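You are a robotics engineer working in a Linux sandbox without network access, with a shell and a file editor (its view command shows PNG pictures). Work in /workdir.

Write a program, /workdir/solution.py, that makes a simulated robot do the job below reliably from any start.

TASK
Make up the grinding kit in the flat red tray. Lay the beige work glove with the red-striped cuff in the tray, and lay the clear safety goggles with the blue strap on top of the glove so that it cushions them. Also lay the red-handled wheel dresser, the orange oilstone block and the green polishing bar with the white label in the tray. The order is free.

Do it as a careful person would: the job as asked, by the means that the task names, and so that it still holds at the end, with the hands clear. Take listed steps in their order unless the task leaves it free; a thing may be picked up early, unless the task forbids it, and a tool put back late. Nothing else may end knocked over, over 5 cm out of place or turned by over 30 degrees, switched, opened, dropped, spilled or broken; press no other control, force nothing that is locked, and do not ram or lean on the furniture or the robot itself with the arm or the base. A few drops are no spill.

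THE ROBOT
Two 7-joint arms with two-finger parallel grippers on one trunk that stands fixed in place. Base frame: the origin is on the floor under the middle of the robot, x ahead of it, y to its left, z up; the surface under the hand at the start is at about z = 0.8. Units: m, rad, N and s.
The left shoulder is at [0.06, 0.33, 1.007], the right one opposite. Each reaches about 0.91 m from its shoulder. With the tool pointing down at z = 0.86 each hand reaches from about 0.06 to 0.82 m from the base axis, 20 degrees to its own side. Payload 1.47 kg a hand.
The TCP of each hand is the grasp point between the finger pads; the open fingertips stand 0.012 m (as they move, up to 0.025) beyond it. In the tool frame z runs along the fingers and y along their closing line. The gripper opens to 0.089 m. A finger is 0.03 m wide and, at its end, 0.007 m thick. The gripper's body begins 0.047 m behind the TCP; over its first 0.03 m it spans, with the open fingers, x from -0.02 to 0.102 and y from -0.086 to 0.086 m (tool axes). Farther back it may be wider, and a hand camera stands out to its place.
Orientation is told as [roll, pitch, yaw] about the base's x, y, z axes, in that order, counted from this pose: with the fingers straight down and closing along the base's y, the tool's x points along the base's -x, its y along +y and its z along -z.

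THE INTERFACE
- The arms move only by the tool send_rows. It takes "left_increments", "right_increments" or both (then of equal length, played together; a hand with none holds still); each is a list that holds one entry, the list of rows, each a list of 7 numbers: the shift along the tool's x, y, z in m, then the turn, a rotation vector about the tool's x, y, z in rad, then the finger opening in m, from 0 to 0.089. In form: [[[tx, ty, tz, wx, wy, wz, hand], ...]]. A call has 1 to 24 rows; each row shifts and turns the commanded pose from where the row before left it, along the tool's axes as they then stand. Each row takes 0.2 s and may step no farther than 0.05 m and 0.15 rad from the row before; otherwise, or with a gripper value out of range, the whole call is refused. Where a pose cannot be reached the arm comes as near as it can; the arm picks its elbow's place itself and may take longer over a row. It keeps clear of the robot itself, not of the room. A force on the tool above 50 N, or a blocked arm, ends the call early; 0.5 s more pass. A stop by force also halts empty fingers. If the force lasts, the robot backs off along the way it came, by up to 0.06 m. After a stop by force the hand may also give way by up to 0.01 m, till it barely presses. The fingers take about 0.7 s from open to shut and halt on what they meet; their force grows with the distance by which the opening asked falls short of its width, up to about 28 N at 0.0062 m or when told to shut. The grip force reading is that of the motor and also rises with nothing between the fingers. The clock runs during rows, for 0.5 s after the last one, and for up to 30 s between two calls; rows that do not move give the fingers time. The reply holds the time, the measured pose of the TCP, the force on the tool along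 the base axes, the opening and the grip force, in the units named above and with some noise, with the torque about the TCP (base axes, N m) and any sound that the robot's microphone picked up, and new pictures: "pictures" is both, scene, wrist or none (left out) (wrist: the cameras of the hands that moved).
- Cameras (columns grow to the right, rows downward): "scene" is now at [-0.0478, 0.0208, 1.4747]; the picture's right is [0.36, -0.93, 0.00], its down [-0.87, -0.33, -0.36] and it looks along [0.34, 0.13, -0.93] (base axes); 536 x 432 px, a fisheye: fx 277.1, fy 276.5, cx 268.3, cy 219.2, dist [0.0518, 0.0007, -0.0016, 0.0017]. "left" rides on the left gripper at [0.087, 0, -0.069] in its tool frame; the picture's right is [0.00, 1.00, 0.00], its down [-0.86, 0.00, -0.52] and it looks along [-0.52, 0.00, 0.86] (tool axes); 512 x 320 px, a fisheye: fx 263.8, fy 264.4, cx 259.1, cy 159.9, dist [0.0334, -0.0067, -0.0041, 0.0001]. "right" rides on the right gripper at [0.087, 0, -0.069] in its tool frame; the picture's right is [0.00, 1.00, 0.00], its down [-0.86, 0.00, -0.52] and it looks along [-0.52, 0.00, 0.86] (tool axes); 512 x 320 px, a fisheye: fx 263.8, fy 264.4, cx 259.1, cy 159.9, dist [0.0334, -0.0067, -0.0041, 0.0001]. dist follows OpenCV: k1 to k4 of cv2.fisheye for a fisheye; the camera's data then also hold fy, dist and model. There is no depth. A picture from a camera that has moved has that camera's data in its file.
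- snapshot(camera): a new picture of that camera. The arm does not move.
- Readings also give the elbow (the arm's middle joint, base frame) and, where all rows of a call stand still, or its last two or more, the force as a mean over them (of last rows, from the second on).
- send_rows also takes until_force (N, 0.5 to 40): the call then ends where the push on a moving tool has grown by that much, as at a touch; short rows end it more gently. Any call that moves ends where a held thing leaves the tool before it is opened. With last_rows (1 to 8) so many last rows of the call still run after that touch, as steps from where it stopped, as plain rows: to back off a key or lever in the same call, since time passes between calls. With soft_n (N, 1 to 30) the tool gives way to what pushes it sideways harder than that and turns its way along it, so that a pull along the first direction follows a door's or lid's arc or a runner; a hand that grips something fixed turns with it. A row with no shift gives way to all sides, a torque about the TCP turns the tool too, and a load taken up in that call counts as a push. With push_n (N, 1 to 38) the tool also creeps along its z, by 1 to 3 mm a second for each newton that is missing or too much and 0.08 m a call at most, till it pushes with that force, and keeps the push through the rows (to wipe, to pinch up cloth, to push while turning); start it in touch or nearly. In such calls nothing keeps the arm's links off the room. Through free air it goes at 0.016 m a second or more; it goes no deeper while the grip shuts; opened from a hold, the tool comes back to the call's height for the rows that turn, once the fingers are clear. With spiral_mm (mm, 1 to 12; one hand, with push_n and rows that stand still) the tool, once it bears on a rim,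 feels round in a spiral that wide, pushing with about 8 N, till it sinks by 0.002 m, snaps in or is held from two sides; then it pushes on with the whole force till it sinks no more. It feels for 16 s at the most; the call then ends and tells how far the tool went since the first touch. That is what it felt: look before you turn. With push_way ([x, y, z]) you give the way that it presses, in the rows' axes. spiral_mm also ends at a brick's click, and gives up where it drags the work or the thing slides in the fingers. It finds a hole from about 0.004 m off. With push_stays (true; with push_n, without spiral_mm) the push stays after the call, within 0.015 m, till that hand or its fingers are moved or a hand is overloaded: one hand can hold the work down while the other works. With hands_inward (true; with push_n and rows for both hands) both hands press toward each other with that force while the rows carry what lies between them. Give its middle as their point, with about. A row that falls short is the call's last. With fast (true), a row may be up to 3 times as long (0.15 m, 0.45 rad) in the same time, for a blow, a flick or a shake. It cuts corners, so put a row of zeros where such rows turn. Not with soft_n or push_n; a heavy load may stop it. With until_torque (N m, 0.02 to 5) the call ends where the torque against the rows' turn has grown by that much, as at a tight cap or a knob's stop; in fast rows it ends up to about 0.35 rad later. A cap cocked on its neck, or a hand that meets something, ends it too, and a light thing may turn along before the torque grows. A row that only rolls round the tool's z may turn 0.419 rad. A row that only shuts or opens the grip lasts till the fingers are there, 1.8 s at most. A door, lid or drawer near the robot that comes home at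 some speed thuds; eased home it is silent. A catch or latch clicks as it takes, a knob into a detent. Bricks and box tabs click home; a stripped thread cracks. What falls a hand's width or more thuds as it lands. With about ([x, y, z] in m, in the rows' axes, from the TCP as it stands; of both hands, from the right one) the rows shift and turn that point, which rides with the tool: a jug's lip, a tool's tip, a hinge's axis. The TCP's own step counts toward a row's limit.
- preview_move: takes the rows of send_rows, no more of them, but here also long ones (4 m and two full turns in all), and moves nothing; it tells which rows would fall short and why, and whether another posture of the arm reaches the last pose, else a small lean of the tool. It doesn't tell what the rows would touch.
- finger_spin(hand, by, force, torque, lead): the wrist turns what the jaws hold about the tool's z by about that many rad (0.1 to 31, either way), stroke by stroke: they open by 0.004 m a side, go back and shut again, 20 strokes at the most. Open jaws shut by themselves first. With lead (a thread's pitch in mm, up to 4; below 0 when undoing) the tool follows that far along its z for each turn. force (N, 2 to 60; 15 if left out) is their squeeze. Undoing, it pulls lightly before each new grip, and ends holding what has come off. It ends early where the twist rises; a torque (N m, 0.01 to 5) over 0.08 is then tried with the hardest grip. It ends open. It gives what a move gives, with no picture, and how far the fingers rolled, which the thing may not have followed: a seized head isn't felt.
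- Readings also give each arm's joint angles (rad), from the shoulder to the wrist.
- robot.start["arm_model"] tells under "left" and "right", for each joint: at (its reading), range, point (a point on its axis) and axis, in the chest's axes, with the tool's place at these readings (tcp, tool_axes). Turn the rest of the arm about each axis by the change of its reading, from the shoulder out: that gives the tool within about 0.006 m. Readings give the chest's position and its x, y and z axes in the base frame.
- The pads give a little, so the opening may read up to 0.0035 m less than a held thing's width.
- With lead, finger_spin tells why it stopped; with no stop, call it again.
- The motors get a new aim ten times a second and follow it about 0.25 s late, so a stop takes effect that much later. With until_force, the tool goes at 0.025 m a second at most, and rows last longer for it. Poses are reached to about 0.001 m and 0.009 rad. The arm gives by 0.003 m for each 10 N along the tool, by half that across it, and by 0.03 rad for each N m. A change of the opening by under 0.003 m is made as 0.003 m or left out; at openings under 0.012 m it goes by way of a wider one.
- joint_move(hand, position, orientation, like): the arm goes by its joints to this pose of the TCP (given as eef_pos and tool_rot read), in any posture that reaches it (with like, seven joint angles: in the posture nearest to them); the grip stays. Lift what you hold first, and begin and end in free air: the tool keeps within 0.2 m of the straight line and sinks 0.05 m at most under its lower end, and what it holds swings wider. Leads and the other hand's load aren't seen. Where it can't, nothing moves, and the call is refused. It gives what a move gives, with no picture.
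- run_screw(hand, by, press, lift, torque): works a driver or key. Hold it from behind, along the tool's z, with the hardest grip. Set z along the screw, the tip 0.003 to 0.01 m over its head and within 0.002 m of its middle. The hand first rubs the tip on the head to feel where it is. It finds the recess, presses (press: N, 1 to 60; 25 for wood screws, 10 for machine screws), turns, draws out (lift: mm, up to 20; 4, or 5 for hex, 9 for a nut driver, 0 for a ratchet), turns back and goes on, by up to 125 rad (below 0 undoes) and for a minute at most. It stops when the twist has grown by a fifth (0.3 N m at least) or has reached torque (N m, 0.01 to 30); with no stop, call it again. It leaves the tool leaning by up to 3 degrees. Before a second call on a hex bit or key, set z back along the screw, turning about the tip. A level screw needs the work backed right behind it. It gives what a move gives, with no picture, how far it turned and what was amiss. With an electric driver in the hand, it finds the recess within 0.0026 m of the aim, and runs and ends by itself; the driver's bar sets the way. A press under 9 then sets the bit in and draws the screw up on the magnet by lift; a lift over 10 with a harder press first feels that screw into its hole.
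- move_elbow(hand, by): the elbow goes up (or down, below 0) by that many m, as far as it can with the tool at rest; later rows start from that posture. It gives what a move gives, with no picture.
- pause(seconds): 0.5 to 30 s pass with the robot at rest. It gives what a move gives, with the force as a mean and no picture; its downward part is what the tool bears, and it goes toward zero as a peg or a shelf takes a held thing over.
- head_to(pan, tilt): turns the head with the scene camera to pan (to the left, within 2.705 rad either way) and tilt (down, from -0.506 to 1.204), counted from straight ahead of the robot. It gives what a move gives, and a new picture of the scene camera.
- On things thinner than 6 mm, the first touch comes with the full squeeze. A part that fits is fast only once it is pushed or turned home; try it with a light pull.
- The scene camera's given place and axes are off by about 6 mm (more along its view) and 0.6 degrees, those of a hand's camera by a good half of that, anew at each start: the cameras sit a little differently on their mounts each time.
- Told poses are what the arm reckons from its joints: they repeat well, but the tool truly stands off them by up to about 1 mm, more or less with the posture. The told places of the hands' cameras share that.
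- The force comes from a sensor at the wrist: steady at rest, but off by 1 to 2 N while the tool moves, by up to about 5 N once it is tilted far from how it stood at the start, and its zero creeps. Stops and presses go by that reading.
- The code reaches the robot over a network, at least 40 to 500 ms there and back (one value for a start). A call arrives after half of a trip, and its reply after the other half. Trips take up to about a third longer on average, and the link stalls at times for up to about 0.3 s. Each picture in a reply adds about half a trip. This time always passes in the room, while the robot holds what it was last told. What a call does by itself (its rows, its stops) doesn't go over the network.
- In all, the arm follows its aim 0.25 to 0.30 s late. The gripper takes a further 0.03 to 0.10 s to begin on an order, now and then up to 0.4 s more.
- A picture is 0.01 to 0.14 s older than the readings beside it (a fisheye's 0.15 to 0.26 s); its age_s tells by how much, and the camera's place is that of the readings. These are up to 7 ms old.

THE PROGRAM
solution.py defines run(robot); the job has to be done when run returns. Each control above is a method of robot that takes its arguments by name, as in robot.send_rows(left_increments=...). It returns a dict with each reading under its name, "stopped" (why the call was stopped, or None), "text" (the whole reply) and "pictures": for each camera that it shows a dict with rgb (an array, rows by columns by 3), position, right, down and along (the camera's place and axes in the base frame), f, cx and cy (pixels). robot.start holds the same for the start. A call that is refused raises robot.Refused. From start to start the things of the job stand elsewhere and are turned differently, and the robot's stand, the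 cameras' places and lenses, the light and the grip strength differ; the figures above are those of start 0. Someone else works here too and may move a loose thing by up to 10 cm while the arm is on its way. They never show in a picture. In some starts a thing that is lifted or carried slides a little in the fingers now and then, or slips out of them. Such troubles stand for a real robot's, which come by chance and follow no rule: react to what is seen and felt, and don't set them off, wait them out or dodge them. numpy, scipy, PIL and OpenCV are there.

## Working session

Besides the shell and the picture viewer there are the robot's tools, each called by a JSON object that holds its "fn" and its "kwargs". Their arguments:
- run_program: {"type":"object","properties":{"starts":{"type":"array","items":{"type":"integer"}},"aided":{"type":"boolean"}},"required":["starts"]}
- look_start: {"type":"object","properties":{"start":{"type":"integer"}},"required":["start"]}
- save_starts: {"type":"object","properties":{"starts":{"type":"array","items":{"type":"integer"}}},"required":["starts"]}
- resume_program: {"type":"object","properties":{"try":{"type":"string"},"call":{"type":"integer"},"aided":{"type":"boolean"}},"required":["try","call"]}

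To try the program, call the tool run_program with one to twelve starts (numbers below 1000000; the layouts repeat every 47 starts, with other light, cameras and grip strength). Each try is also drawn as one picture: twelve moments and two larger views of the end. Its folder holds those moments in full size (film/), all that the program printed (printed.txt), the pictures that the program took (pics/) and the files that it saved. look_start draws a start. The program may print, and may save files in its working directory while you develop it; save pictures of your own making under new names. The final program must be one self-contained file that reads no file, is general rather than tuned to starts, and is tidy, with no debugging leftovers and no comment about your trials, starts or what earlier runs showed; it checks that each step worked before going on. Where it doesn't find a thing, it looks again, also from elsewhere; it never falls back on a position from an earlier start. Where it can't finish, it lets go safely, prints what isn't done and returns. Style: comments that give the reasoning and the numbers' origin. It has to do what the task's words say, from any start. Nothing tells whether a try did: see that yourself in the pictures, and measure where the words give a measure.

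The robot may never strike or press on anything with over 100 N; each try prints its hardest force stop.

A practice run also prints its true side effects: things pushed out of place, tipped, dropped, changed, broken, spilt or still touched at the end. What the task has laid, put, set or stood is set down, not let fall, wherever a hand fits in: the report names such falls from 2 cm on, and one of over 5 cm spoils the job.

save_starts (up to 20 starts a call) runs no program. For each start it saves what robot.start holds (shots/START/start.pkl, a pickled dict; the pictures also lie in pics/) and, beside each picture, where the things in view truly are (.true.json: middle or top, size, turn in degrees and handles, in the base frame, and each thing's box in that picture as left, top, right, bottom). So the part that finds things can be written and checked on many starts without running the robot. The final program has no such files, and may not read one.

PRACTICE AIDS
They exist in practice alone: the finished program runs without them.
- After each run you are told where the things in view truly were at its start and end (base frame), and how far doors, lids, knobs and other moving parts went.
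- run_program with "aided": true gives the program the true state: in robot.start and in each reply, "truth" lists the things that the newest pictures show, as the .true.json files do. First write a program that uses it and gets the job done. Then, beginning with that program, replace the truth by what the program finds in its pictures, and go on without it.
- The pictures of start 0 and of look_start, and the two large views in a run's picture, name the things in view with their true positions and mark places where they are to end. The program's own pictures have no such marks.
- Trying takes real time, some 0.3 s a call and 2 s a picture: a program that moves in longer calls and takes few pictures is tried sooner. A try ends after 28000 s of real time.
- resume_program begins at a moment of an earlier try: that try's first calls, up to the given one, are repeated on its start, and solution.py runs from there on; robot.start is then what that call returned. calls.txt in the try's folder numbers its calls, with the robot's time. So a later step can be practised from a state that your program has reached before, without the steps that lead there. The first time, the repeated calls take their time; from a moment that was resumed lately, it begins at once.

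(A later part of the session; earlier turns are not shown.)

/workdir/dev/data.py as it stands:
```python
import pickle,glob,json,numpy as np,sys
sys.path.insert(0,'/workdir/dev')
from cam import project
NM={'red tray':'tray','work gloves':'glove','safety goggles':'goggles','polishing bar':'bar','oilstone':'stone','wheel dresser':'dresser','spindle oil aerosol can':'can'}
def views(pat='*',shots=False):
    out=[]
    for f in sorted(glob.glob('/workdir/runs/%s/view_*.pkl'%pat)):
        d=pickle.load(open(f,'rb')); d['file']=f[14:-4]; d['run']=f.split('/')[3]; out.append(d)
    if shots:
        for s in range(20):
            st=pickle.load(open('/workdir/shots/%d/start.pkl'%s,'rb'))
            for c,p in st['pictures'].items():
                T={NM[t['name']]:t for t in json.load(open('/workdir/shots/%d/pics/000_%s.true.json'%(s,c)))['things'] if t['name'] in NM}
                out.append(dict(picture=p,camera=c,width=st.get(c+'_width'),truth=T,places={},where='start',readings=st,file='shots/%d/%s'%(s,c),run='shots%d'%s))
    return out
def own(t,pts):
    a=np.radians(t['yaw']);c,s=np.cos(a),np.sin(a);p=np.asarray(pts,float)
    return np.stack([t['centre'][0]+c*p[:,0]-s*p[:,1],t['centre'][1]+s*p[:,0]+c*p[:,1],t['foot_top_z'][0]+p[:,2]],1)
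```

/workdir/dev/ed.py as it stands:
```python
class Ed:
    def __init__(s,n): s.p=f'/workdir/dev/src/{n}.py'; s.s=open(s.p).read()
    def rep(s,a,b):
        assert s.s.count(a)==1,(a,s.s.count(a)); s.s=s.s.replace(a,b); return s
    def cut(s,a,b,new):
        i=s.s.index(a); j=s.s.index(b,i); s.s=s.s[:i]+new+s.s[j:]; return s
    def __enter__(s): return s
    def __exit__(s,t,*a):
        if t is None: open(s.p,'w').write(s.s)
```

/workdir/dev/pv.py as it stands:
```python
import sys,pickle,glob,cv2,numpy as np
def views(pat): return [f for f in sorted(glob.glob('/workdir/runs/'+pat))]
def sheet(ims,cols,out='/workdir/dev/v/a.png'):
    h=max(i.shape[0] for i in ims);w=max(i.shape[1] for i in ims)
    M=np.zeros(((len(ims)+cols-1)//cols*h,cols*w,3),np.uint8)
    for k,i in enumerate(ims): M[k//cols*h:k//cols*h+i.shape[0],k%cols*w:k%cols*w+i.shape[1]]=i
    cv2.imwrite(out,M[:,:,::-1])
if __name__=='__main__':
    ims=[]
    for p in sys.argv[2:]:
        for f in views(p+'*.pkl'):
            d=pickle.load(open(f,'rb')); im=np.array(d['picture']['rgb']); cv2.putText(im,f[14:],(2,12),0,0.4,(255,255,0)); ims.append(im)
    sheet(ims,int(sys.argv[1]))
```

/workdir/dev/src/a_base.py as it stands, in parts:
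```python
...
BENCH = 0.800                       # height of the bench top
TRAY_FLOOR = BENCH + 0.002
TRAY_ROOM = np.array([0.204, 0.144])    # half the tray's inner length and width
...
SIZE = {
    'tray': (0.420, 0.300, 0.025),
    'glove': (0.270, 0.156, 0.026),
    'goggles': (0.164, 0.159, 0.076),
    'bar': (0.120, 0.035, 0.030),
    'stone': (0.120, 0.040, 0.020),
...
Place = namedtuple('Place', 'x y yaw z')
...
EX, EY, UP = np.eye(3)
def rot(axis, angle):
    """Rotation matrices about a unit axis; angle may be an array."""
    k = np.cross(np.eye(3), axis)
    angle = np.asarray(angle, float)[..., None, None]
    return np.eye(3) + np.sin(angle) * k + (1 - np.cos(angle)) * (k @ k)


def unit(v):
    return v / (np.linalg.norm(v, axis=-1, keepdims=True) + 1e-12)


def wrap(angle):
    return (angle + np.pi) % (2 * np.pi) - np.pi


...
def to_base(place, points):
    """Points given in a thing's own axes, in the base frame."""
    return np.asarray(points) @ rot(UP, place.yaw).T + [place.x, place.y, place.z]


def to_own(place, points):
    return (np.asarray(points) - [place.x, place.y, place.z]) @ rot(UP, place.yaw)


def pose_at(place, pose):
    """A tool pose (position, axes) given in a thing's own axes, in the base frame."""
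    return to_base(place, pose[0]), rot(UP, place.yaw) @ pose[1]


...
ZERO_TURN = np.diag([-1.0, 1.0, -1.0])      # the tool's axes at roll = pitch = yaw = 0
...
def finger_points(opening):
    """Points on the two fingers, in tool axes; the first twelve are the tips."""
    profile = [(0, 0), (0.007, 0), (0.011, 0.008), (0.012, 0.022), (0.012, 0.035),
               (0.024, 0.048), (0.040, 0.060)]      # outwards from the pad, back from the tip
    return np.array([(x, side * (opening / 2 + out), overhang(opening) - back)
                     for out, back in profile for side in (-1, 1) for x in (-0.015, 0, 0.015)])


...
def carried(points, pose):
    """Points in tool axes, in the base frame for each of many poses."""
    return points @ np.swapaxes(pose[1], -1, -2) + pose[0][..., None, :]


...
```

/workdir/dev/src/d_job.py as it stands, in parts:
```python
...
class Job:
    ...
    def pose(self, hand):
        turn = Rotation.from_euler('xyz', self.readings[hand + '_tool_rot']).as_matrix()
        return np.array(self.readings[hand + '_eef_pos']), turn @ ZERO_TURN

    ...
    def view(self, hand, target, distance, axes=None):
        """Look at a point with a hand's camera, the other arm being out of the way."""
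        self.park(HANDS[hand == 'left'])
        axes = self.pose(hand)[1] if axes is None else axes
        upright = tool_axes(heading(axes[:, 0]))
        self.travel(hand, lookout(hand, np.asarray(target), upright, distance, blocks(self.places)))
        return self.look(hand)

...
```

View /workdir/dev/v/a.png

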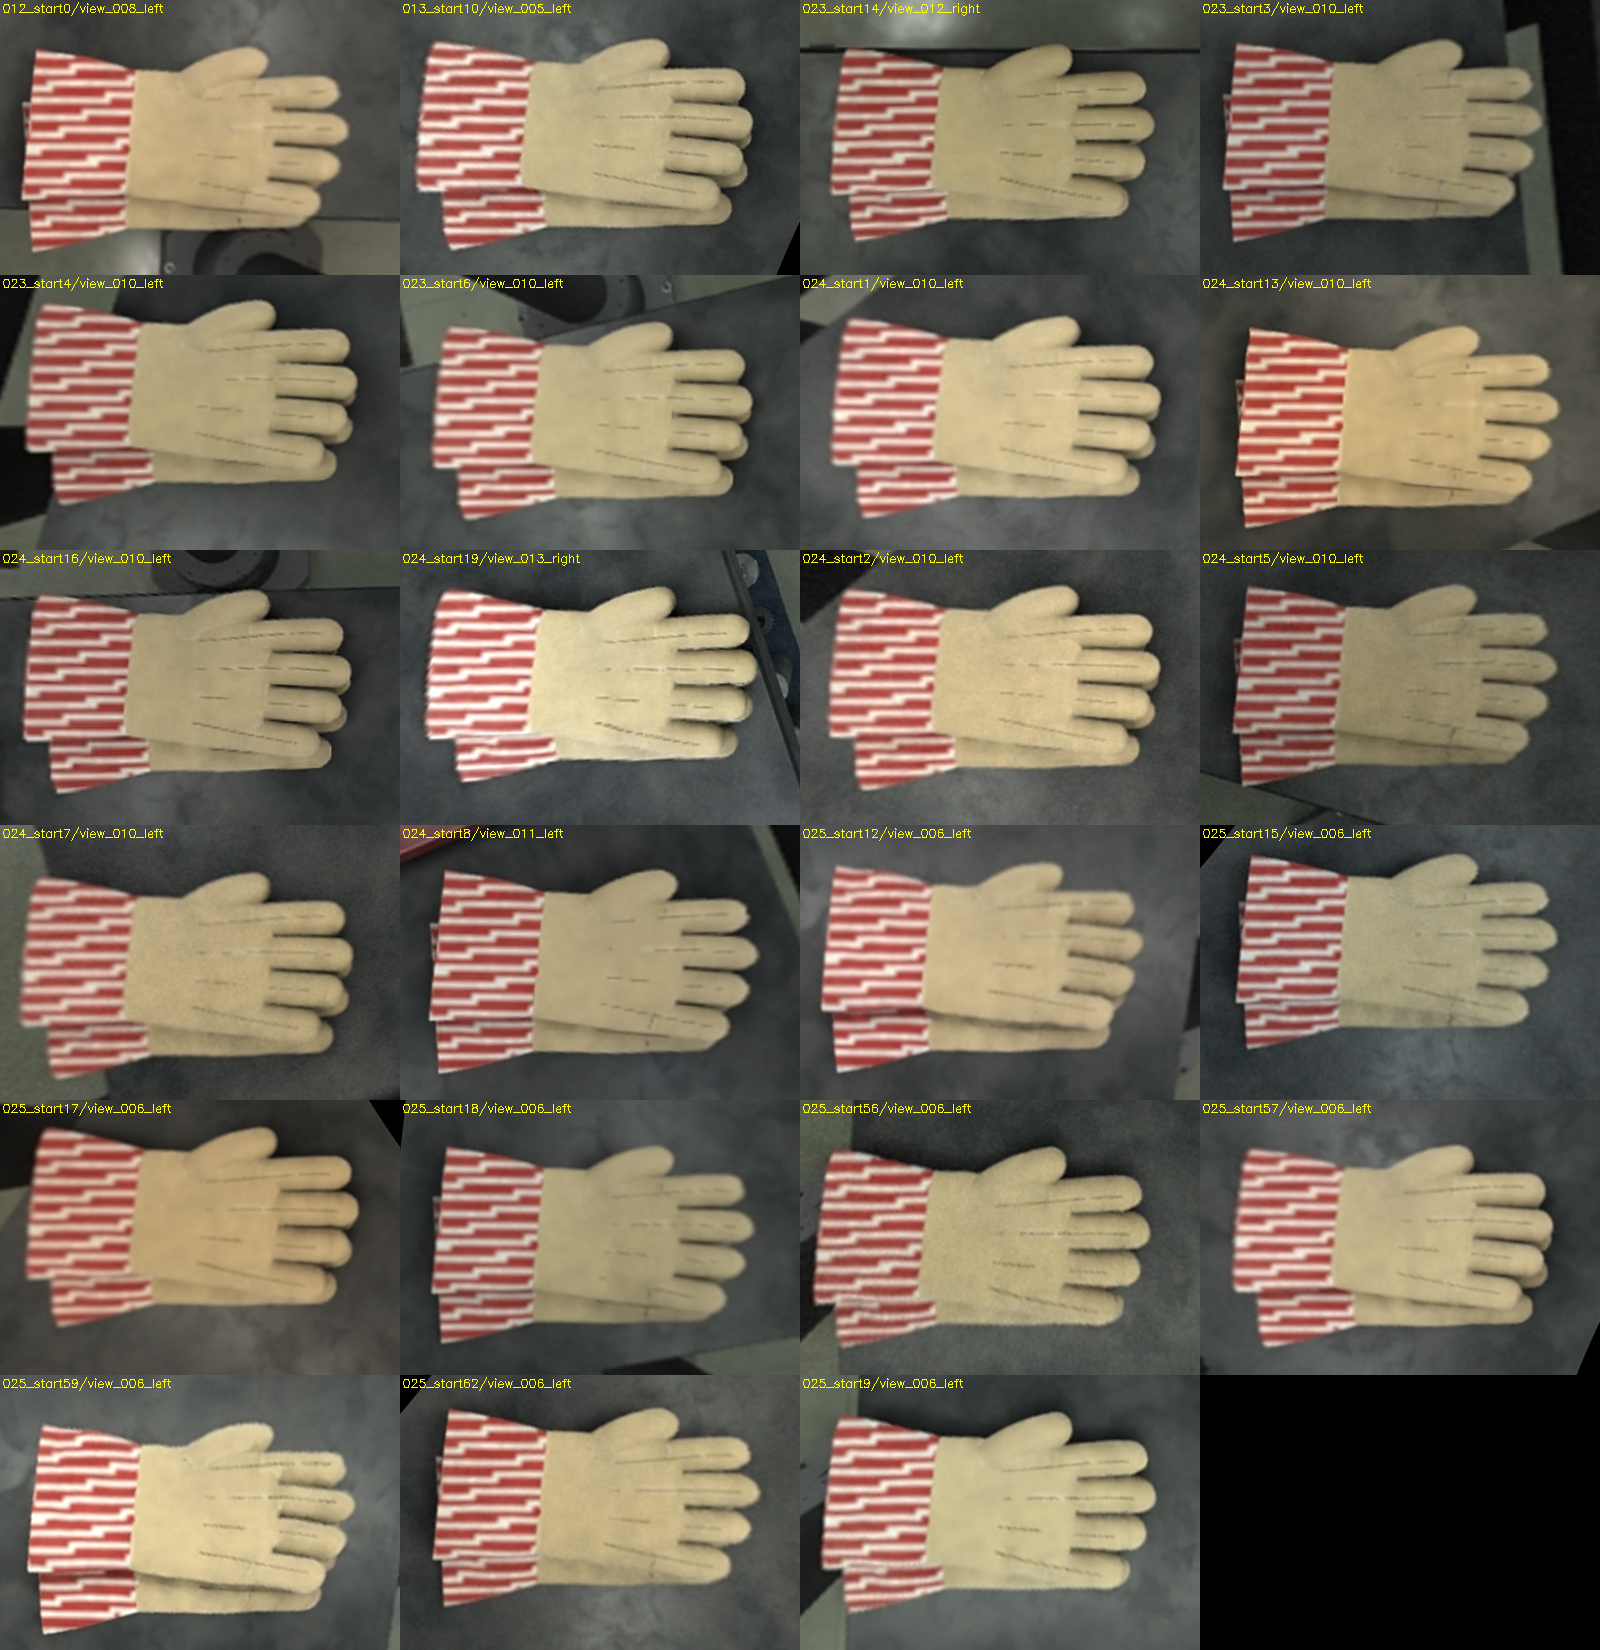

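```bash
cd /workdir/dev && cat > src/b_see.py <<'E'


# ---------------------------------------------------------------------- seeing

# A part of a thing that shows in one colour: an upright prism.  Its outline is kept
# as points with their outward normals, and the heights of its lower and upper edge.
Part = namedtuple('Part', 'colour points normals heights')


def prism(colour, corners, heights=(), step=0.006):
    """A Part from its corners (u, v) or (u, v, low, high), clockwise and in mm."""
    corners = np.array([(*corner, *heights)[:4] for corner in corners]) / 1000
    points, normals = [], []
    for a, b in zip(corners, np.roll(corners, -1, 0)):
        count = int(np.linalg.norm((b - a)[:2]) / step) + 1
        points += [a + (b - a) * (i + 0.5) / count for i in range(count)]
        normals += [unit(np.array([a[1] - b[1], b[0] - a[0], 0]))] * count
    points = np.array(points)
    return Part(colour, points[:, :2] @ np.eye(2, 3), np.array(normals), points[:, 2:])


def box(back, front, half_width):
    return [(back, half_width), (front, half_width), (front, -half_width), (back, -half_width)]


def mirrored(half):
    """A whole outline from its half on the +u side, given from top to bottom."""
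    return half + [(-u, *rest) for u, *rest in half[::-1] if u]


def arc(half_u, half_v, middle_v, first, last):
    angles = np.radians(np.linspace(first, last, 9))
    return list(zip(half_u * np.cos(angles), middle_v + half_v * np.sin(angles)))


MODEL = {
    'tray': [prism('red', box(-210, 210, 150), (0, 25), 0.01)],
    # Only the leather: the cuff's stripes blur, and look like the tray.
    'glove': [prism('beige', [
        (-48, 60), (-8, 58), (16, 74), (46, 80), (58, 68), (50, 56), (108, 57), (118, 44), (106, 29),
        (119, 23), (125, 12), (117, 1), (105, -3), (117, -17), (111, -28), (94, -34), (101, -47),
        (90, -60, 4, 10), (-44, -60, 4, 10), (-44, -42, 4, 10), (-56, -38)], (15, 22))],
    'goggles': [
        prism('blue', arc(78, 72, 6, 180, 0) + arc(75, 69, 6, 0, 180), (30, 46)),
        prism('pale', mirrored([(0, -32, 10, 72), (30, -30, 3, 74), (58, -18, 5, 68), (78, 2, 25, 52),
                                (81, -25, 22, 54), (66, -55, 8, 66), (36, -73, 5, 72), (0, -78, 15, 72)]))],
    'bar': [prism('green', box(-60, 60, 17.5), (2, 28))],
    'stone': [prism('orange', box(-60, 60, 20), (1, 19))],
    'dresser': [prism('scarlet', box(-75, 59, 11), (7, 15)),
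                prism('pale', box(59, 75, 18), (0, 23))],
    'can': [prism('pale', arc(31, 31, 0, 320, 0), (0, 205))],
}
# The part of the bench plane that is searched, in cells of 4 mm: the bench and a margin.
CELL = 0.004
GROUND = np.stack(np.meshgrid(np.arange(0.16, 1.04, CELL), np.arange(-0.62, 1.0, CELL), BENCH),
                  -1)[:, :, 0]

# What a picture shows of a thing: its place, the share of its outline that is in
# view, the share of that which lies on a colour edge, and how far off it may be.
Sighting = namedtuple('Sighting', 'place shown match doubt')


def ramp(value, zero, one):
    return np.clip((value - zero) / (one - zero), 0, 1)


class Picture:
    """A camera's picture as maps of how much each pixel has each of the things' colours."""

    def __init__(self, camera, fingers=()):
        """camera: a picture as the robot gives it.  fingers: sets of points that hide things."""
        self.camera, self.eye = camera, np.array(camera['position'])
        rgb = cv2.GaussianBlur(np.asarray(camera['rgb'], np.float32), (0, 0), 0.7) + 4
        for points in fingers:
            hull = cv2.convexHull(self.pixels(points).round().astype(np.int32))
            hidden = cv2.fillConvexPoly(np.zeros(rgb.shape[:2], np.uint8), hull, 1)
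            rgb[cv2.dilate(hidden, np.ones((21, 21))) > 0] = np.nan
        # Colour ratios do not change with the light's strength; the grey bench shows its cast.
        ratios = np.log(rgb[..., ::2] / rgb[..., 1:2])
        bench = self.sample(ratios, GROUND[70:340:3, 65:170:3]).reshape(-1, 2)
        grey = bench[abs(bench).max(1) < 0.25]
        r, b = np.moveaxis(ratios - np.median(np.vstack([grey, np.zeros((50, 2))]), 0), -1, 0)
        light = np.log(rgb.max(-1))
        lit = ramp(light, 3.4, 4.2)     # in the dark, grain makes any colour
        red = ramp(b, -0.33, -0.18)
        pale = ramp(light, 3.9, 5.3) * ramp(np.hypot(r, b), 0.24, 0.12)
        green = lit * ramp(np.minimum(-r, -b), 0.08, 0.24)
        beside_green = cv2.dilate(np.nan_to_num(green), np.ones((9, 9)))
        self.colours = {
            'red': red * ramp(r, 0.1, 0.35) * ramp(light, 3.0, 3.6),
            'scarlet': red * ramp(r, 0.62, 0.98) * ramp(light, 4.2, 4.8),
            'orange': lit * ramp(r, 0.22, 0.45) * ramp(-b, 0.18, 0.36),
            'beige': (ramp(light, 4.0, 4.9) * ramp(-b, 0.07, 0.17)
                      * ramp(r, 0.36, 0.22) * ramp(r, -0.03, 0.05)),
            'green': np.maximum(green, beside_green * ramp(light, 4.7, 5.1)),   # with the label
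            'blue': lit * ramp(b, 0.06, 0.25) * ramp(r, 0.1, -0.05),
            'pale': pale,
        }

    def pixels(self, points):
        """Where points appear, by OpenCV's fisheye model."""
        c = self.camera
        x, y, z = np.moveaxis((points - self.eye) @ np.array([c['right'], c['down'], c['along']]).T, -1, 0)
        radius = np.hypot(x, y) + 1e-9
        angle = np.minimum(np.arctan2(radius, z), 1.5)
        scale = angle * np.polyval([*c['dist'][::-1], 1], angle ** 2) / radius
        return np.stack([c['cx'] + c['f'] * scale * x, c['cy'] + c['fy'] * scale * y], -1)

    def sample(self, image, points):
        """An image's values at a grid of points; NaN where they are not in view."""
        return cv2.remap(image.astype(np.float32), self.pixels(points).astype(np.float32), None,
                         cv2.INTER_LINEAR, borderValue=(np.nan,) * 4)

    def guesses(self, name, count=3):
        """The likeliest places for a thing: a template of it is slid over the bench's plane."""
        layers = []
        for part in MODEL[name]:
            low, high = part.heights.mean(0)
            # A tall thing's picture is smeared over the plane: it is taken slice by slice.
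            for height in np.linspace(low, high, 3) if high - low > 0.1 else [(low + high) / 2]:
                ground = self.sample(self.colours[part.colour], GROUND + height * UP)
                layers.append((part, np.nan_to_num(ground)))
        half = int(np.hypot(*SIZE[name][:2]) / 2 / CELL) + 5
        yaws = np.arange(1 if name == 'can' else 36 if name in LOPSIDED else 18) * np.pi / 18
        scores = np.zeros((len(yaws), *GROUND.shape[:2]), np.float32)
        for (i, yaw), (part, ground) in itertools.product(enumerate(yaws), layers):
            corners = ((part.points @ rot(UP, yaw).T)[:, :2] / CELL + half).round().astype(np.int32)
            inside = cv2.fillPoly(np.zeros((2 * half + 1,) * 2, np.float32), [corners], 1)
            around = cv2.dilate(inside, np.ones((7, 7))) - inside
            scores[i] += cv2.filter2D(ground, -1, inside / inside.sum() - around / around.sum())
        found = []
        for _ in range(count):
            i, row, column = np.unravel_index(scores.argmax(), scores.shape)
            found.append(Place(*GROUND[row, column, :2], wrap(yaws[i]), BENCH))
            scores[np.ix_(abs(wrap(yaws - yaws[i])) < 0.6, abs(GROUND[:, 0, 1] - found[-1].y) < 0.05,
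                          abs(GROUND[0, :, 0] - found[-1].x) < 0.05)] = 0
        return found

    def edges(self, name, place, offsets):
        """The silhouette's points and normals, and the fall in colour at offsets along these."""
        rows = []
        for part in MODEL[name]:
            points, normals = to_base(place, part.points), part.normals @ rot(UP, place.yaw).T
            # A side that faces the camera shows its lower edge, the others their upper one.
            facing = ((self.eye - points) * normals).sum(1) > 0
            points[:, 2] += np.where(facing, *part.heights.T)
            colour = self.sample(self.colours[part.colour],
                                 points[:, None] + offsets[:, None] * normals[:, None])
            rows.append((points, normals, colour[:, :-4] - colour[:, 4:]))
        return [np.vstack(column) for column in zip(*rows)]

    def fit(self, name, place, places):
        """Shift and turn a thing's model till its silhouette lies on the picture's edges."""
        distance = np.linalg.norm(self.eye - [place.x, place.y, place.z])
        pixel = max(distance / self.camera['f'], 0.0008)
        for reach in np.maximum(np.geomspace(0.016, 0.002, 10), pixel):
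            place = place._replace(z=foot_height(name, place, places))
            half = int(2 * reach / pixel) + 3
            offsets = np.arange(-half, half + 1) * pixel
            points, normals, falls = self.edges(name, place, offsets)
            pulls = np.maximum(np.nan_to_num(falls), 0) ** 2 * np.exp(-(offsets[2:-2] / reach) ** 2 / 2)
            misses, weights = pulls @ offsets[2:-2] / (pulls.sum(1) + 1e-6), np.sqrt(pulls.max(1))
            levers = np.cross(points - [place.x, place.y, 0], normals)[:, 2]
            slopes = np.c_[normals[:, :2], levers / 0.06]       # a turn counts as at 60 mm
            stiffness = slopes.T * weights @ slopes + 0.3 * np.eye(3)
            dx, dy, turn = np.linalg.solve(stiffness, slopes.T * weights @ misses)
            place = Place(place.x + dx, place.y + dy, wrap(place.yaw + turn / 0.06), place.z)
        fall = falls[:, half - 3:half].max(1)
        shown = np.isfinite(fall)
        match = ramp(fall[shown], 0.1, 0.4).sum() / max(shown.sum(), 1)
        # The camera's place is off by about a hundredth of the distance, and more at a slant.
        doubt = 0.01 * distance ** 2 / (self.eye[2] - place.z)
        return Sighting(place, shown.mean(), match, doubt + 0.01 / np.linalg.eigvalsh(stiffness)[0])

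    def find(self, name, places):
        """The best sighting of a thing, near its last place or anywhere else."""
        starts = self.guesses(name) + [places[name]] * (name in places)
        sightings = [self.fit(name, start, places) for start in starts]
        return max(sightings, key=lambda sighting: sighting.match * (1 + sighting.shown) * (sighting.shown > 0.25))


LOPSIDED = ('glove', 'goggles', 'dresser')


def foot_height(name, place, places):
    """The height of what a thing at this place rests on."""
    if name != 'tray':
        for under, half, top in (('glove', (0.125, 0.07), SIZE['glove'][2]),
                                 ('tray', TRAY_ROOM, TRAY_FLOOR - BENCH)):
            if under in places and under != name:
                if (abs(to_own(places[under], [place.x, place.y, 0])[:2]) < half).all():
                    return places[under].z + top
    return BENCH
E
cat > ev.py <<'E'
from data import *
import time,cv2
from scipy.spatial.transform import Rotation
S={}
exec(open('/workdir/dev/src/a_base.py').read()+open('/workdir/dev/src/b_see.py').read(),S)
globals().update({k:v for k,v in S.items() if not k.startswith('__')})
def fingers(d):
    if d['camera']=='scene': return ()
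    h=d['camera']; r=d['readings']
    pose=np.array(r[h+'_eef_pos']),Rotation.from_euler('xyz',r[h+'_tool_rot']).as_matrix()@ZERO_TURN
    P=finger_points(d['width'])
    return [carried(P[P[:,1]*s>0],pose) for s in(-1,1)]
AABB={'glove':np.array([(-.120,.077),(.046,.082),(.058,.070),(.110,.057),(.118,.046),(.125,.012),(.128,-.005),(.125,-.03),(.112,-.056),(.10,-.062),(-.118,-.084),(-.135,-.038),(-.135,.03)])}
def aabb(name,pl):
    if name=='glove': o=AABB[name]@np.eye(2,3)
    elif name in('goggles','dresser'): o=np.vstack([p.points for p in MODEL[name]])
    else: return np.array([pl.x,pl.y])
    if name=='dresser': o=np.array(box(-75,59,11)+box(59,75,18))@np.eye(2,3)/1000
    w=to_base(pl,o)[:,:2]; return (w.min(0)+w.max(0))/2
def tplace(name,t):
    z=t['foot_top_z'][0]; p=Place(*t['centre'][:2],np.radians(t['yaw']),BENCH if z<0.801 else z)
    c=aabb(name,p); return p._replace(x=2*p.x-c[0],y=2*p.y-c[1])
def err(name,pl,t):
    tp=tplace(name,t); dy=wrap(pl.yaw-tp.yaw)
    if name not in LOPSIDED: dy=wrap(2*dy)/2
    if name=='can': dy=0
    return np.array([pl.x-tp.x,pl.y-tp.y]),np.degrees(dy)
def draw(pic,im,name,pl,col=(0,255,255),k=1):
    pts=pic.edges(name,pl,np.arange(-2,3)*0.001)[0]
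    for u,v in pic.pixels(pts): cv2.circle(im,(int(((u+.5)*k-.5)*8),int(((v+.5)*k-.5)*8)),6,col,-1,cv2.LINE_AA,3)
def uniq(V):
    seen=set();out=[]
    for d in V:
        key=(d['run'].split('_')[-1],d['camera'],tuple(np.round(d['picture']['position'],2)),tuple(sorted((k,round(t['centre'][0],2)) for k,t in d['truth'].items())))
        if key not in seen: seen.add(key); out.append(d)
    return out
E
cat > t5.py <<'E'
from ev import *
from pv import sheet
V={d['file']:d for d in views()}
ims=[]
for f in sys.argv[1:]:
    d=[v for k,v in V.items() if k.startswith(f)][0]; t=time.time(); pic=Picture(d['picture'],fingers(d)); im=np.array(d['picture']['rgb'])
    pl={}
    for n in SIZE:
        s=pic.find(n,pl); ok=s.match>0.4
        if ok: pl[n]=s.place; draw(pic,im,n,s.place)
        print(f,n,'shown %.2f match %.2f doubt %.4f'%s[1:],*([np.round(x*k,1) for x,k in zip(err(n,s.place,d['truth'][n]),(1000,1))] if n in d['truth'] else ['-']))
    print(time.time()-t)
    C=pic.colours; z=lambda *a:(np.nan_to_num(np.dstack(a),nan=0.3)*255).astype(np.uint8)
    ims+=[im,z(C['red'],C['green'],C['blue']),z(np.maximum(C['scarlet'],C['orange']),np.maximum(C['beige'],C['orange']),C['pale'])]
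sheet(ims,3)
E
python3 t5.py 024_start13/view_003 023_start3/view_147 023_start3/view_010 023_start3/view_101
```

```text
Traceback (most recent call last):
  File "/workdir/dev/t5.py", line 9, in <module>
    s=pic.find(n,pl); ok=s.match>0.4
  File "<string>", line 494, in find
KeyError: 'tray'
```

View /workdir/dev/v/a.png

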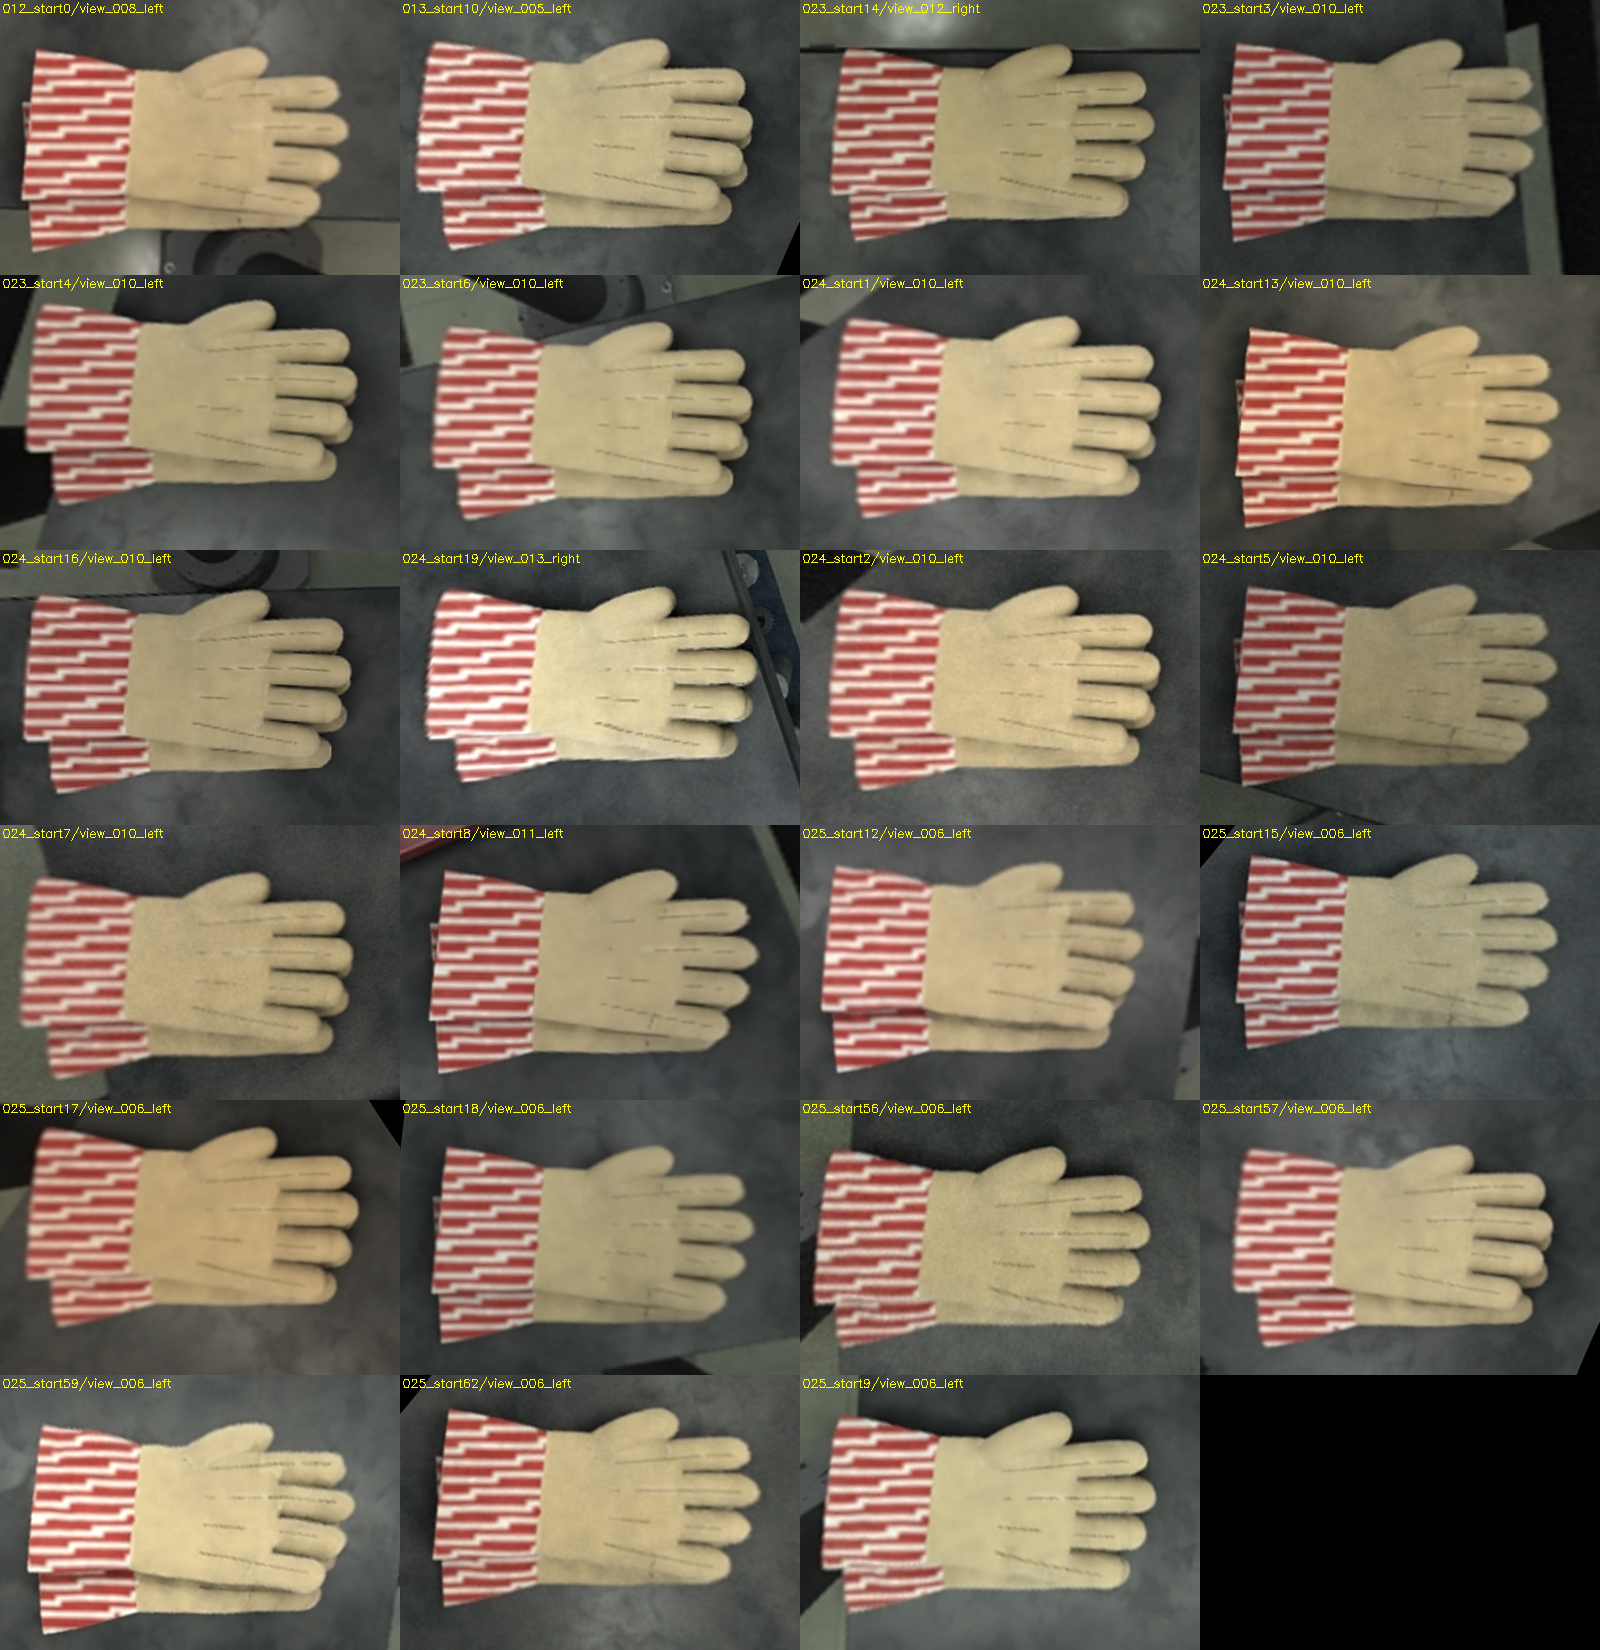

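```bash
cd /workdir/dev && python3 - <<'E'
from ed import Ed
with Ed('b_see') as e: e.rep("[places[name]] * (name in places)","([places[name]] if name in places else [])")
E
rm v/a.png; python3 t5.py 024_start13/view_003 023_start3/view_147 023_start3/view_010 023_start3/view_101
```

```text
024_start13/view_003 tray shown 1.00 match 0.45 doubt 0.0133 [-46.5  58.8] 89.9
024_start13/view_003 glove shown 1.00 match 0.85 doubt 0.0152 [11.7 10.8] 0.3
024_start13/view_003 goggles shown 1.00 match 0.56 doubt 0.0211 [  1.  -20.1] -15.2
024_start13/view_003 bar shown 1.00 match 0.96 doubt 0.0160 [10.7 -1.8] -4.9
024_start13/view_003 stone shown 1.00 match 1.00 doubt 0.0191 [  7.6 -10.6] 0.7
024_start13/view_003 dresser shown 1.00 match 0.94 doubt 0.0109 [ 7.2 -3.7] -1.1
024_start13/view_003 can shown 1.00 match 0.53 doubt 0.0324 -
1.107828140258789
023_start3/view_147 tray shown 0.89 match 0.92 doubt 0.0048 [-0.1 -8.4] -0.2
023_start3/view_147 glove shown 1.00 match 0.85 doubt 0.0052 [ 11.4 -11.7] 1.2
023_start3/view_147 goggles shown 1.00 match 0.60 doubt 0.0065 [-3.6 -5.7] 2.8
023_start3/view_147 bar shown 1.00 match 0.57 doubt 0.0058 [ 1.5 -5.4] -0.0
023_start3/view_147 stone shown 1.00 match 1.00 doubt 0.0071 [-0.  -9.7] -0.3
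023_start3/view_147 dresser shown 1.00 match 0.91 doubt 0.0058 [ 5.4 -5.3] -0.8
023_start3/view_147 can shown 1.00 match 0.31 doubt 0.0326 -
1.0721769332885742
023_start3/view_010 tray shown 0.39 match 0.40 doubt 0.0404 [-164.     5.8] -0.6
023_start3/view_010 glove shown 1.00 match 0.77 doubt 0.0043 [16.6 -6.4] 1.2
023_start3/view_010 goggles shown 1.00 match 0.49 doubt 0.0068 [ 9.2 -8.8] 0.5
023_start3/view_010 bar shown 0.98 match 0.00 doubt 0.0525 [-464.5  632.4] -68.4
023_start3/view_010 stone shown 1.00 match 0.01 doubt 0.0371 [-334.6  593.6] 15.7
023_start3/view_010 dresser shown 0.60 match 0.22 doubt 0.0425 [-131.5   29.9] -63.3
023_start3/view_010 can shown 0.44 match 0.92 doubt 0.0360 -
1.0447583198547363
023_start3/view_101 tray shown 0.41 match 0.29 doubt 0.0160 [-79.7 -67.5] 13.8
023_start3/view_101 glove shown 0.53 match 0.13 doubt 0.0236 [-32.5 -44.9] 13.1
023_start3/view_101 goggles shown 0.78 match 0.18 doubt 0.0117 [-342.  -795.1] 151.8
023_start3/view_101 bar shown 1.00 match 0.34 doubt 0.0141 [-37.4  51.7] -89.4
023_start3/view_101 stone shown 0.34 match 0.02 doubt 0.0382 [-241.2   42.1] -37.7
023_start3/view_101 dresser shown 1.00 match 0.89 doubt 0.0038 [ 1.7 -2.9] -0.3
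023_start3/view_101 can shown 0.33 match 0.78 doubt 0.0296 -
1.0587680339813232
```

View /workdir/dev/v/a.png

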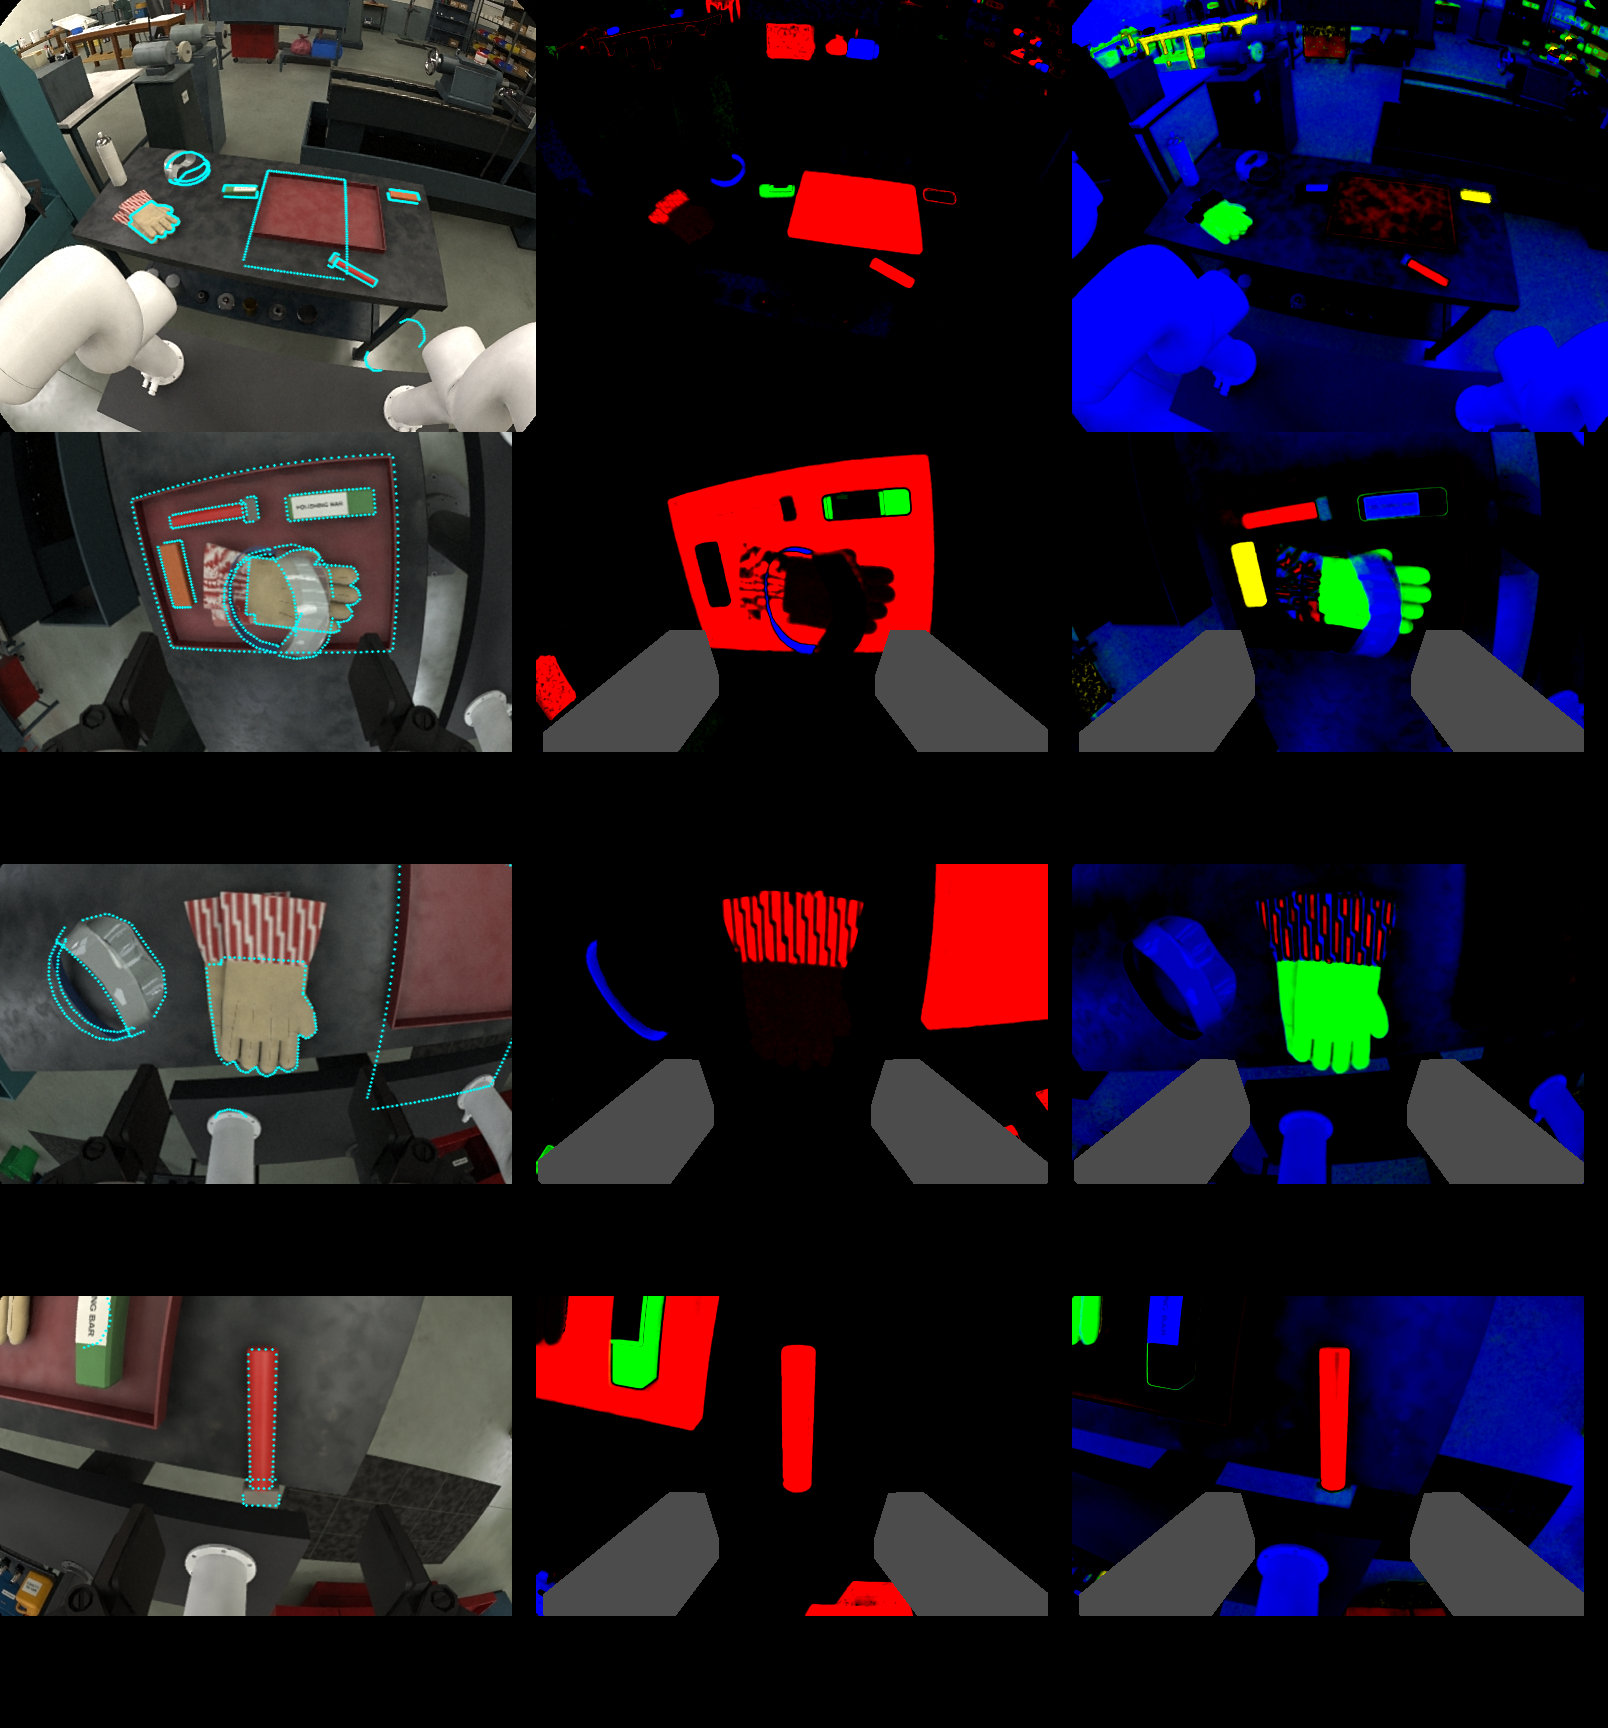

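```bash
cd /workdir/dev && cat > t6.py <<'E'
from ev import *
V=uniq(views(shots=True)); print(len(V))
R=[]
for d in V:
    pic=Picture(d['picture'],fingers(d)); T={n:tplace(n,t) for n,t in d['truth'].items() if t['tilt']<4 and t['foot_top_z'][0]<0.835 and t['centre'][2]>0.7 and t['foot_top_z'][1]-t['foot_top_z'][0]<SIZE[n][2]+0.005}
    for n in T:
        s=pic.fit(n,T[n],T); e,dy=err(n,s.place,d['truth'][n])
        R.append(dict(file=d['file'],run=d['run'],cam=d['camera'],name=n,s=tuple(s[1:]),place=tuple(s.place),true=tuple(T[n]),t=d['truth'][n],e=e,dy=dy,eye=pic.eye,axes=np.array([d['picture'][k] for k in('right','down','along')]),where=d['where']))
pickle.dump(R,open('v/fits.pkl','wb'))
for cam in('scene','hand'):
  for n in SIZE:
    r=[x for x in R if x['name']==n and (x['cam']=='scene')==(cam=='scene') and x['s'][0]>0.8 and (cam=='scene' or x['s'][2]<0.008 or n=='can')]
    if not r: continue
    own=np.array([x['e']@rot(UP,x['true'][2])[:2,:2] for x in r])*1000; dy=np.array([x['dy'] for x in r]); m=np.array([x['s'][1] for x in r])
    print(cam,n,len(r),'own mean',own.mean(0).round(1),'sd',own.std(0).round(1),'max',np.linalg.norm(own,axis=1).max().round(1),'yaw %.1f sd %.1f'%(dy.mean(),dy.std()),'match',np.percentile(m,[0,5,50]).round(2))
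E
python3 t6.py
```

```text
271Traceback (most recent call last):
  File "/workdir/dev/t6.py", line 5, in <module>
    pic=Picture(d['picture'],fingers(d)); T={n:tplace(n,t) for n,t in d['truth'].items() if t['tilt']<4 and t['foot_top_z'][0]<0.835 and t['centre'][2]>0.7 and t['foot_top_z'][1]-t['foot_top_z'][0]<SIZE[n][2]+0.005}
                             ~~~~~~~^^^
  File "/workdir/dev/ev.py", line 10, in fingers
    pose=np.array(r[h+'_eef_pos']),Rotation.from_euler('xyz',r[h+'_tool_rot']).as_matrix()@ZERO_TURN
                  ~^^^^^^^^^^^^^^
KeyError: 'left_eef_pos'
```

```bash
cd /workdir/dev && cat > t7.py <<'E'
from ev import *
for d in views(pat='none',shots=True)[:30]:
    h=d['camera'];r=d['readings'];p=d['picture']
    if h=='scene': continue
    pos,ax=np.array(r[h+'_eef_pos']),Rotation.from_euler('xyz',r[h+'_tool_rot']).as_matrix()@ZERO_TURN
    print(d['file'],((p['position']-pos)@ax).round(4),(np.array(p['along'])@ax).round(3),(np.array(p['right'])@ax).round(3),p['f'],p['cx'],p['cy'],p['rgb'].shape)
print(set(d['run'] for d in views() if d['camera']!='scene' and d['camera']+'_eef_pos' not in d['readings']))
E
python3 t7.py
```

```text
shots/0/right [ 0.0858 -0.0001 -0.0689] [-0.517 -0.001  0.856] [0.    1.    0.001] 263.8 259.1 159.9 (320, 512, 3)
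shots/0/left [ 0.0879 -0.0014 -0.0689] [-0.517  0.     0.856] [-0.001  1.    -0.   ] 263.8 259.1 159.9 (320, 512, 3)
shots/1/right [ 0.0864 -0.001  -0.0688] [-0.516  0.     0.856] [ 0.  1. -0.] 263.8 259.1 159.9 (320, 512, 3)
shots/1/left [ 0.0884 -0.0001 -0.0687] [-0.517  0.     0.856] [-0.     1.    -0.001] 263.8 259.1 159.9 (320, 512, 3)
shots/2/right [ 0.0861 -0.0008 -0.0689] [-0.518 -0.003  0.856] [-0.002  1.     0.002] 263.8 259.1 159.9 (320, 512, 3)
shots/2/left [ 0.0883 -0.0008 -0.0688] [-0.518 -0.001  0.855] [-0.     1.     0.001] 263.8 259.1 159.9 (320, 512, 3)
shots/3/right [ 0.086   0.0009 -0.0689] [-0.518  0.001  0.855] [-0.001  1.    -0.001] 263.8 259.1 159.9 (320, 512, 3)
shots/3/left [ 0.0861 -0.0018 -0.0687] [-0.518  0.002  0.856] [ 0.     1.    -0.002] 263.8 259.1 159.9 (320, 512, 3)
shots/4/right [ 0.0857  0.0002 -0.0685] [-0.516  0.001  0.856] [ 0.002  1.    -0.   ] 263.8 259.1 159.9 (320, 512, 3)
shots/4/left [ 0.0865 -0.0018 -0.0684] [-0.517  0.     0.856] [0.001 1.    0.   ] 263.8 259.1 159.9 (320, 512, 3)
shots/5/right [ 0.0871  0.0011 -0.0686] [-0.517  0.001  0.856] [-0.001  1.    -0.002] 263.8 259.1 159.9 (320, 512, 3)
shots/5/left [ 0.0849 -0.0003 -0.0687] [-0.517  0.001  0.856] [-0.001  1.    -0.001] 263.8 259.1 159.9 (320, 512, 3)
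shots/6/right [ 0.0865  0.0005 -0.0688] [-0.517  0.001  0.856] [ 0.001  1.    -0.   ] 263.8 259.1 159.9 (320, 512, 3)
shots/6/left [ 0.0845 -0.001  -0.0677] [-0.516 -0.001  0.857] [0.    1.    0.001] 263.8 259.1 159.9 (320, 512, 3)
shots/7/right [ 0.0861 -0.0004 -0.0686] [-0.519 -0.     0.855] [-0.002  1.    -0.   ] 263.8 259.1 159.9 (320, 512, 3)
shots/7/left [ 0.0881 -0.0008 -0.0687] [-0.518  0.     0.855] [-0.002  1.    -0.001] 263.8 259.1 159.9 (320, 512, 3)
shots/8/right [ 0.087   0.0004 -0.0687] [-0.517 -0.002  0.856] [-0.003  1.     0.001] 263.8 259.1 159.9 (320, 512, 3)
shots/8/left [ 0.0853 -0.0004 -0.0691] [-0.517 -0.002  0.856] [-0.003  1.     0.001] 263.8 259.1 159.9 (320, 512, 3)
shots/9/right [ 0.0876  0.0007 -0.0689] [-0.519 -0.001  0.855] [0.    1.    0.001] 263.8 259.1 159.9 (320, 512, 3)
shots/9/left [ 0.0849  0.0011 -0.0684] [-0.519 -0.001  0.855] [-0.     1.     0.001] 263.8 259.1 159.9 (320, 512, 3)
{'011_start0'}
```

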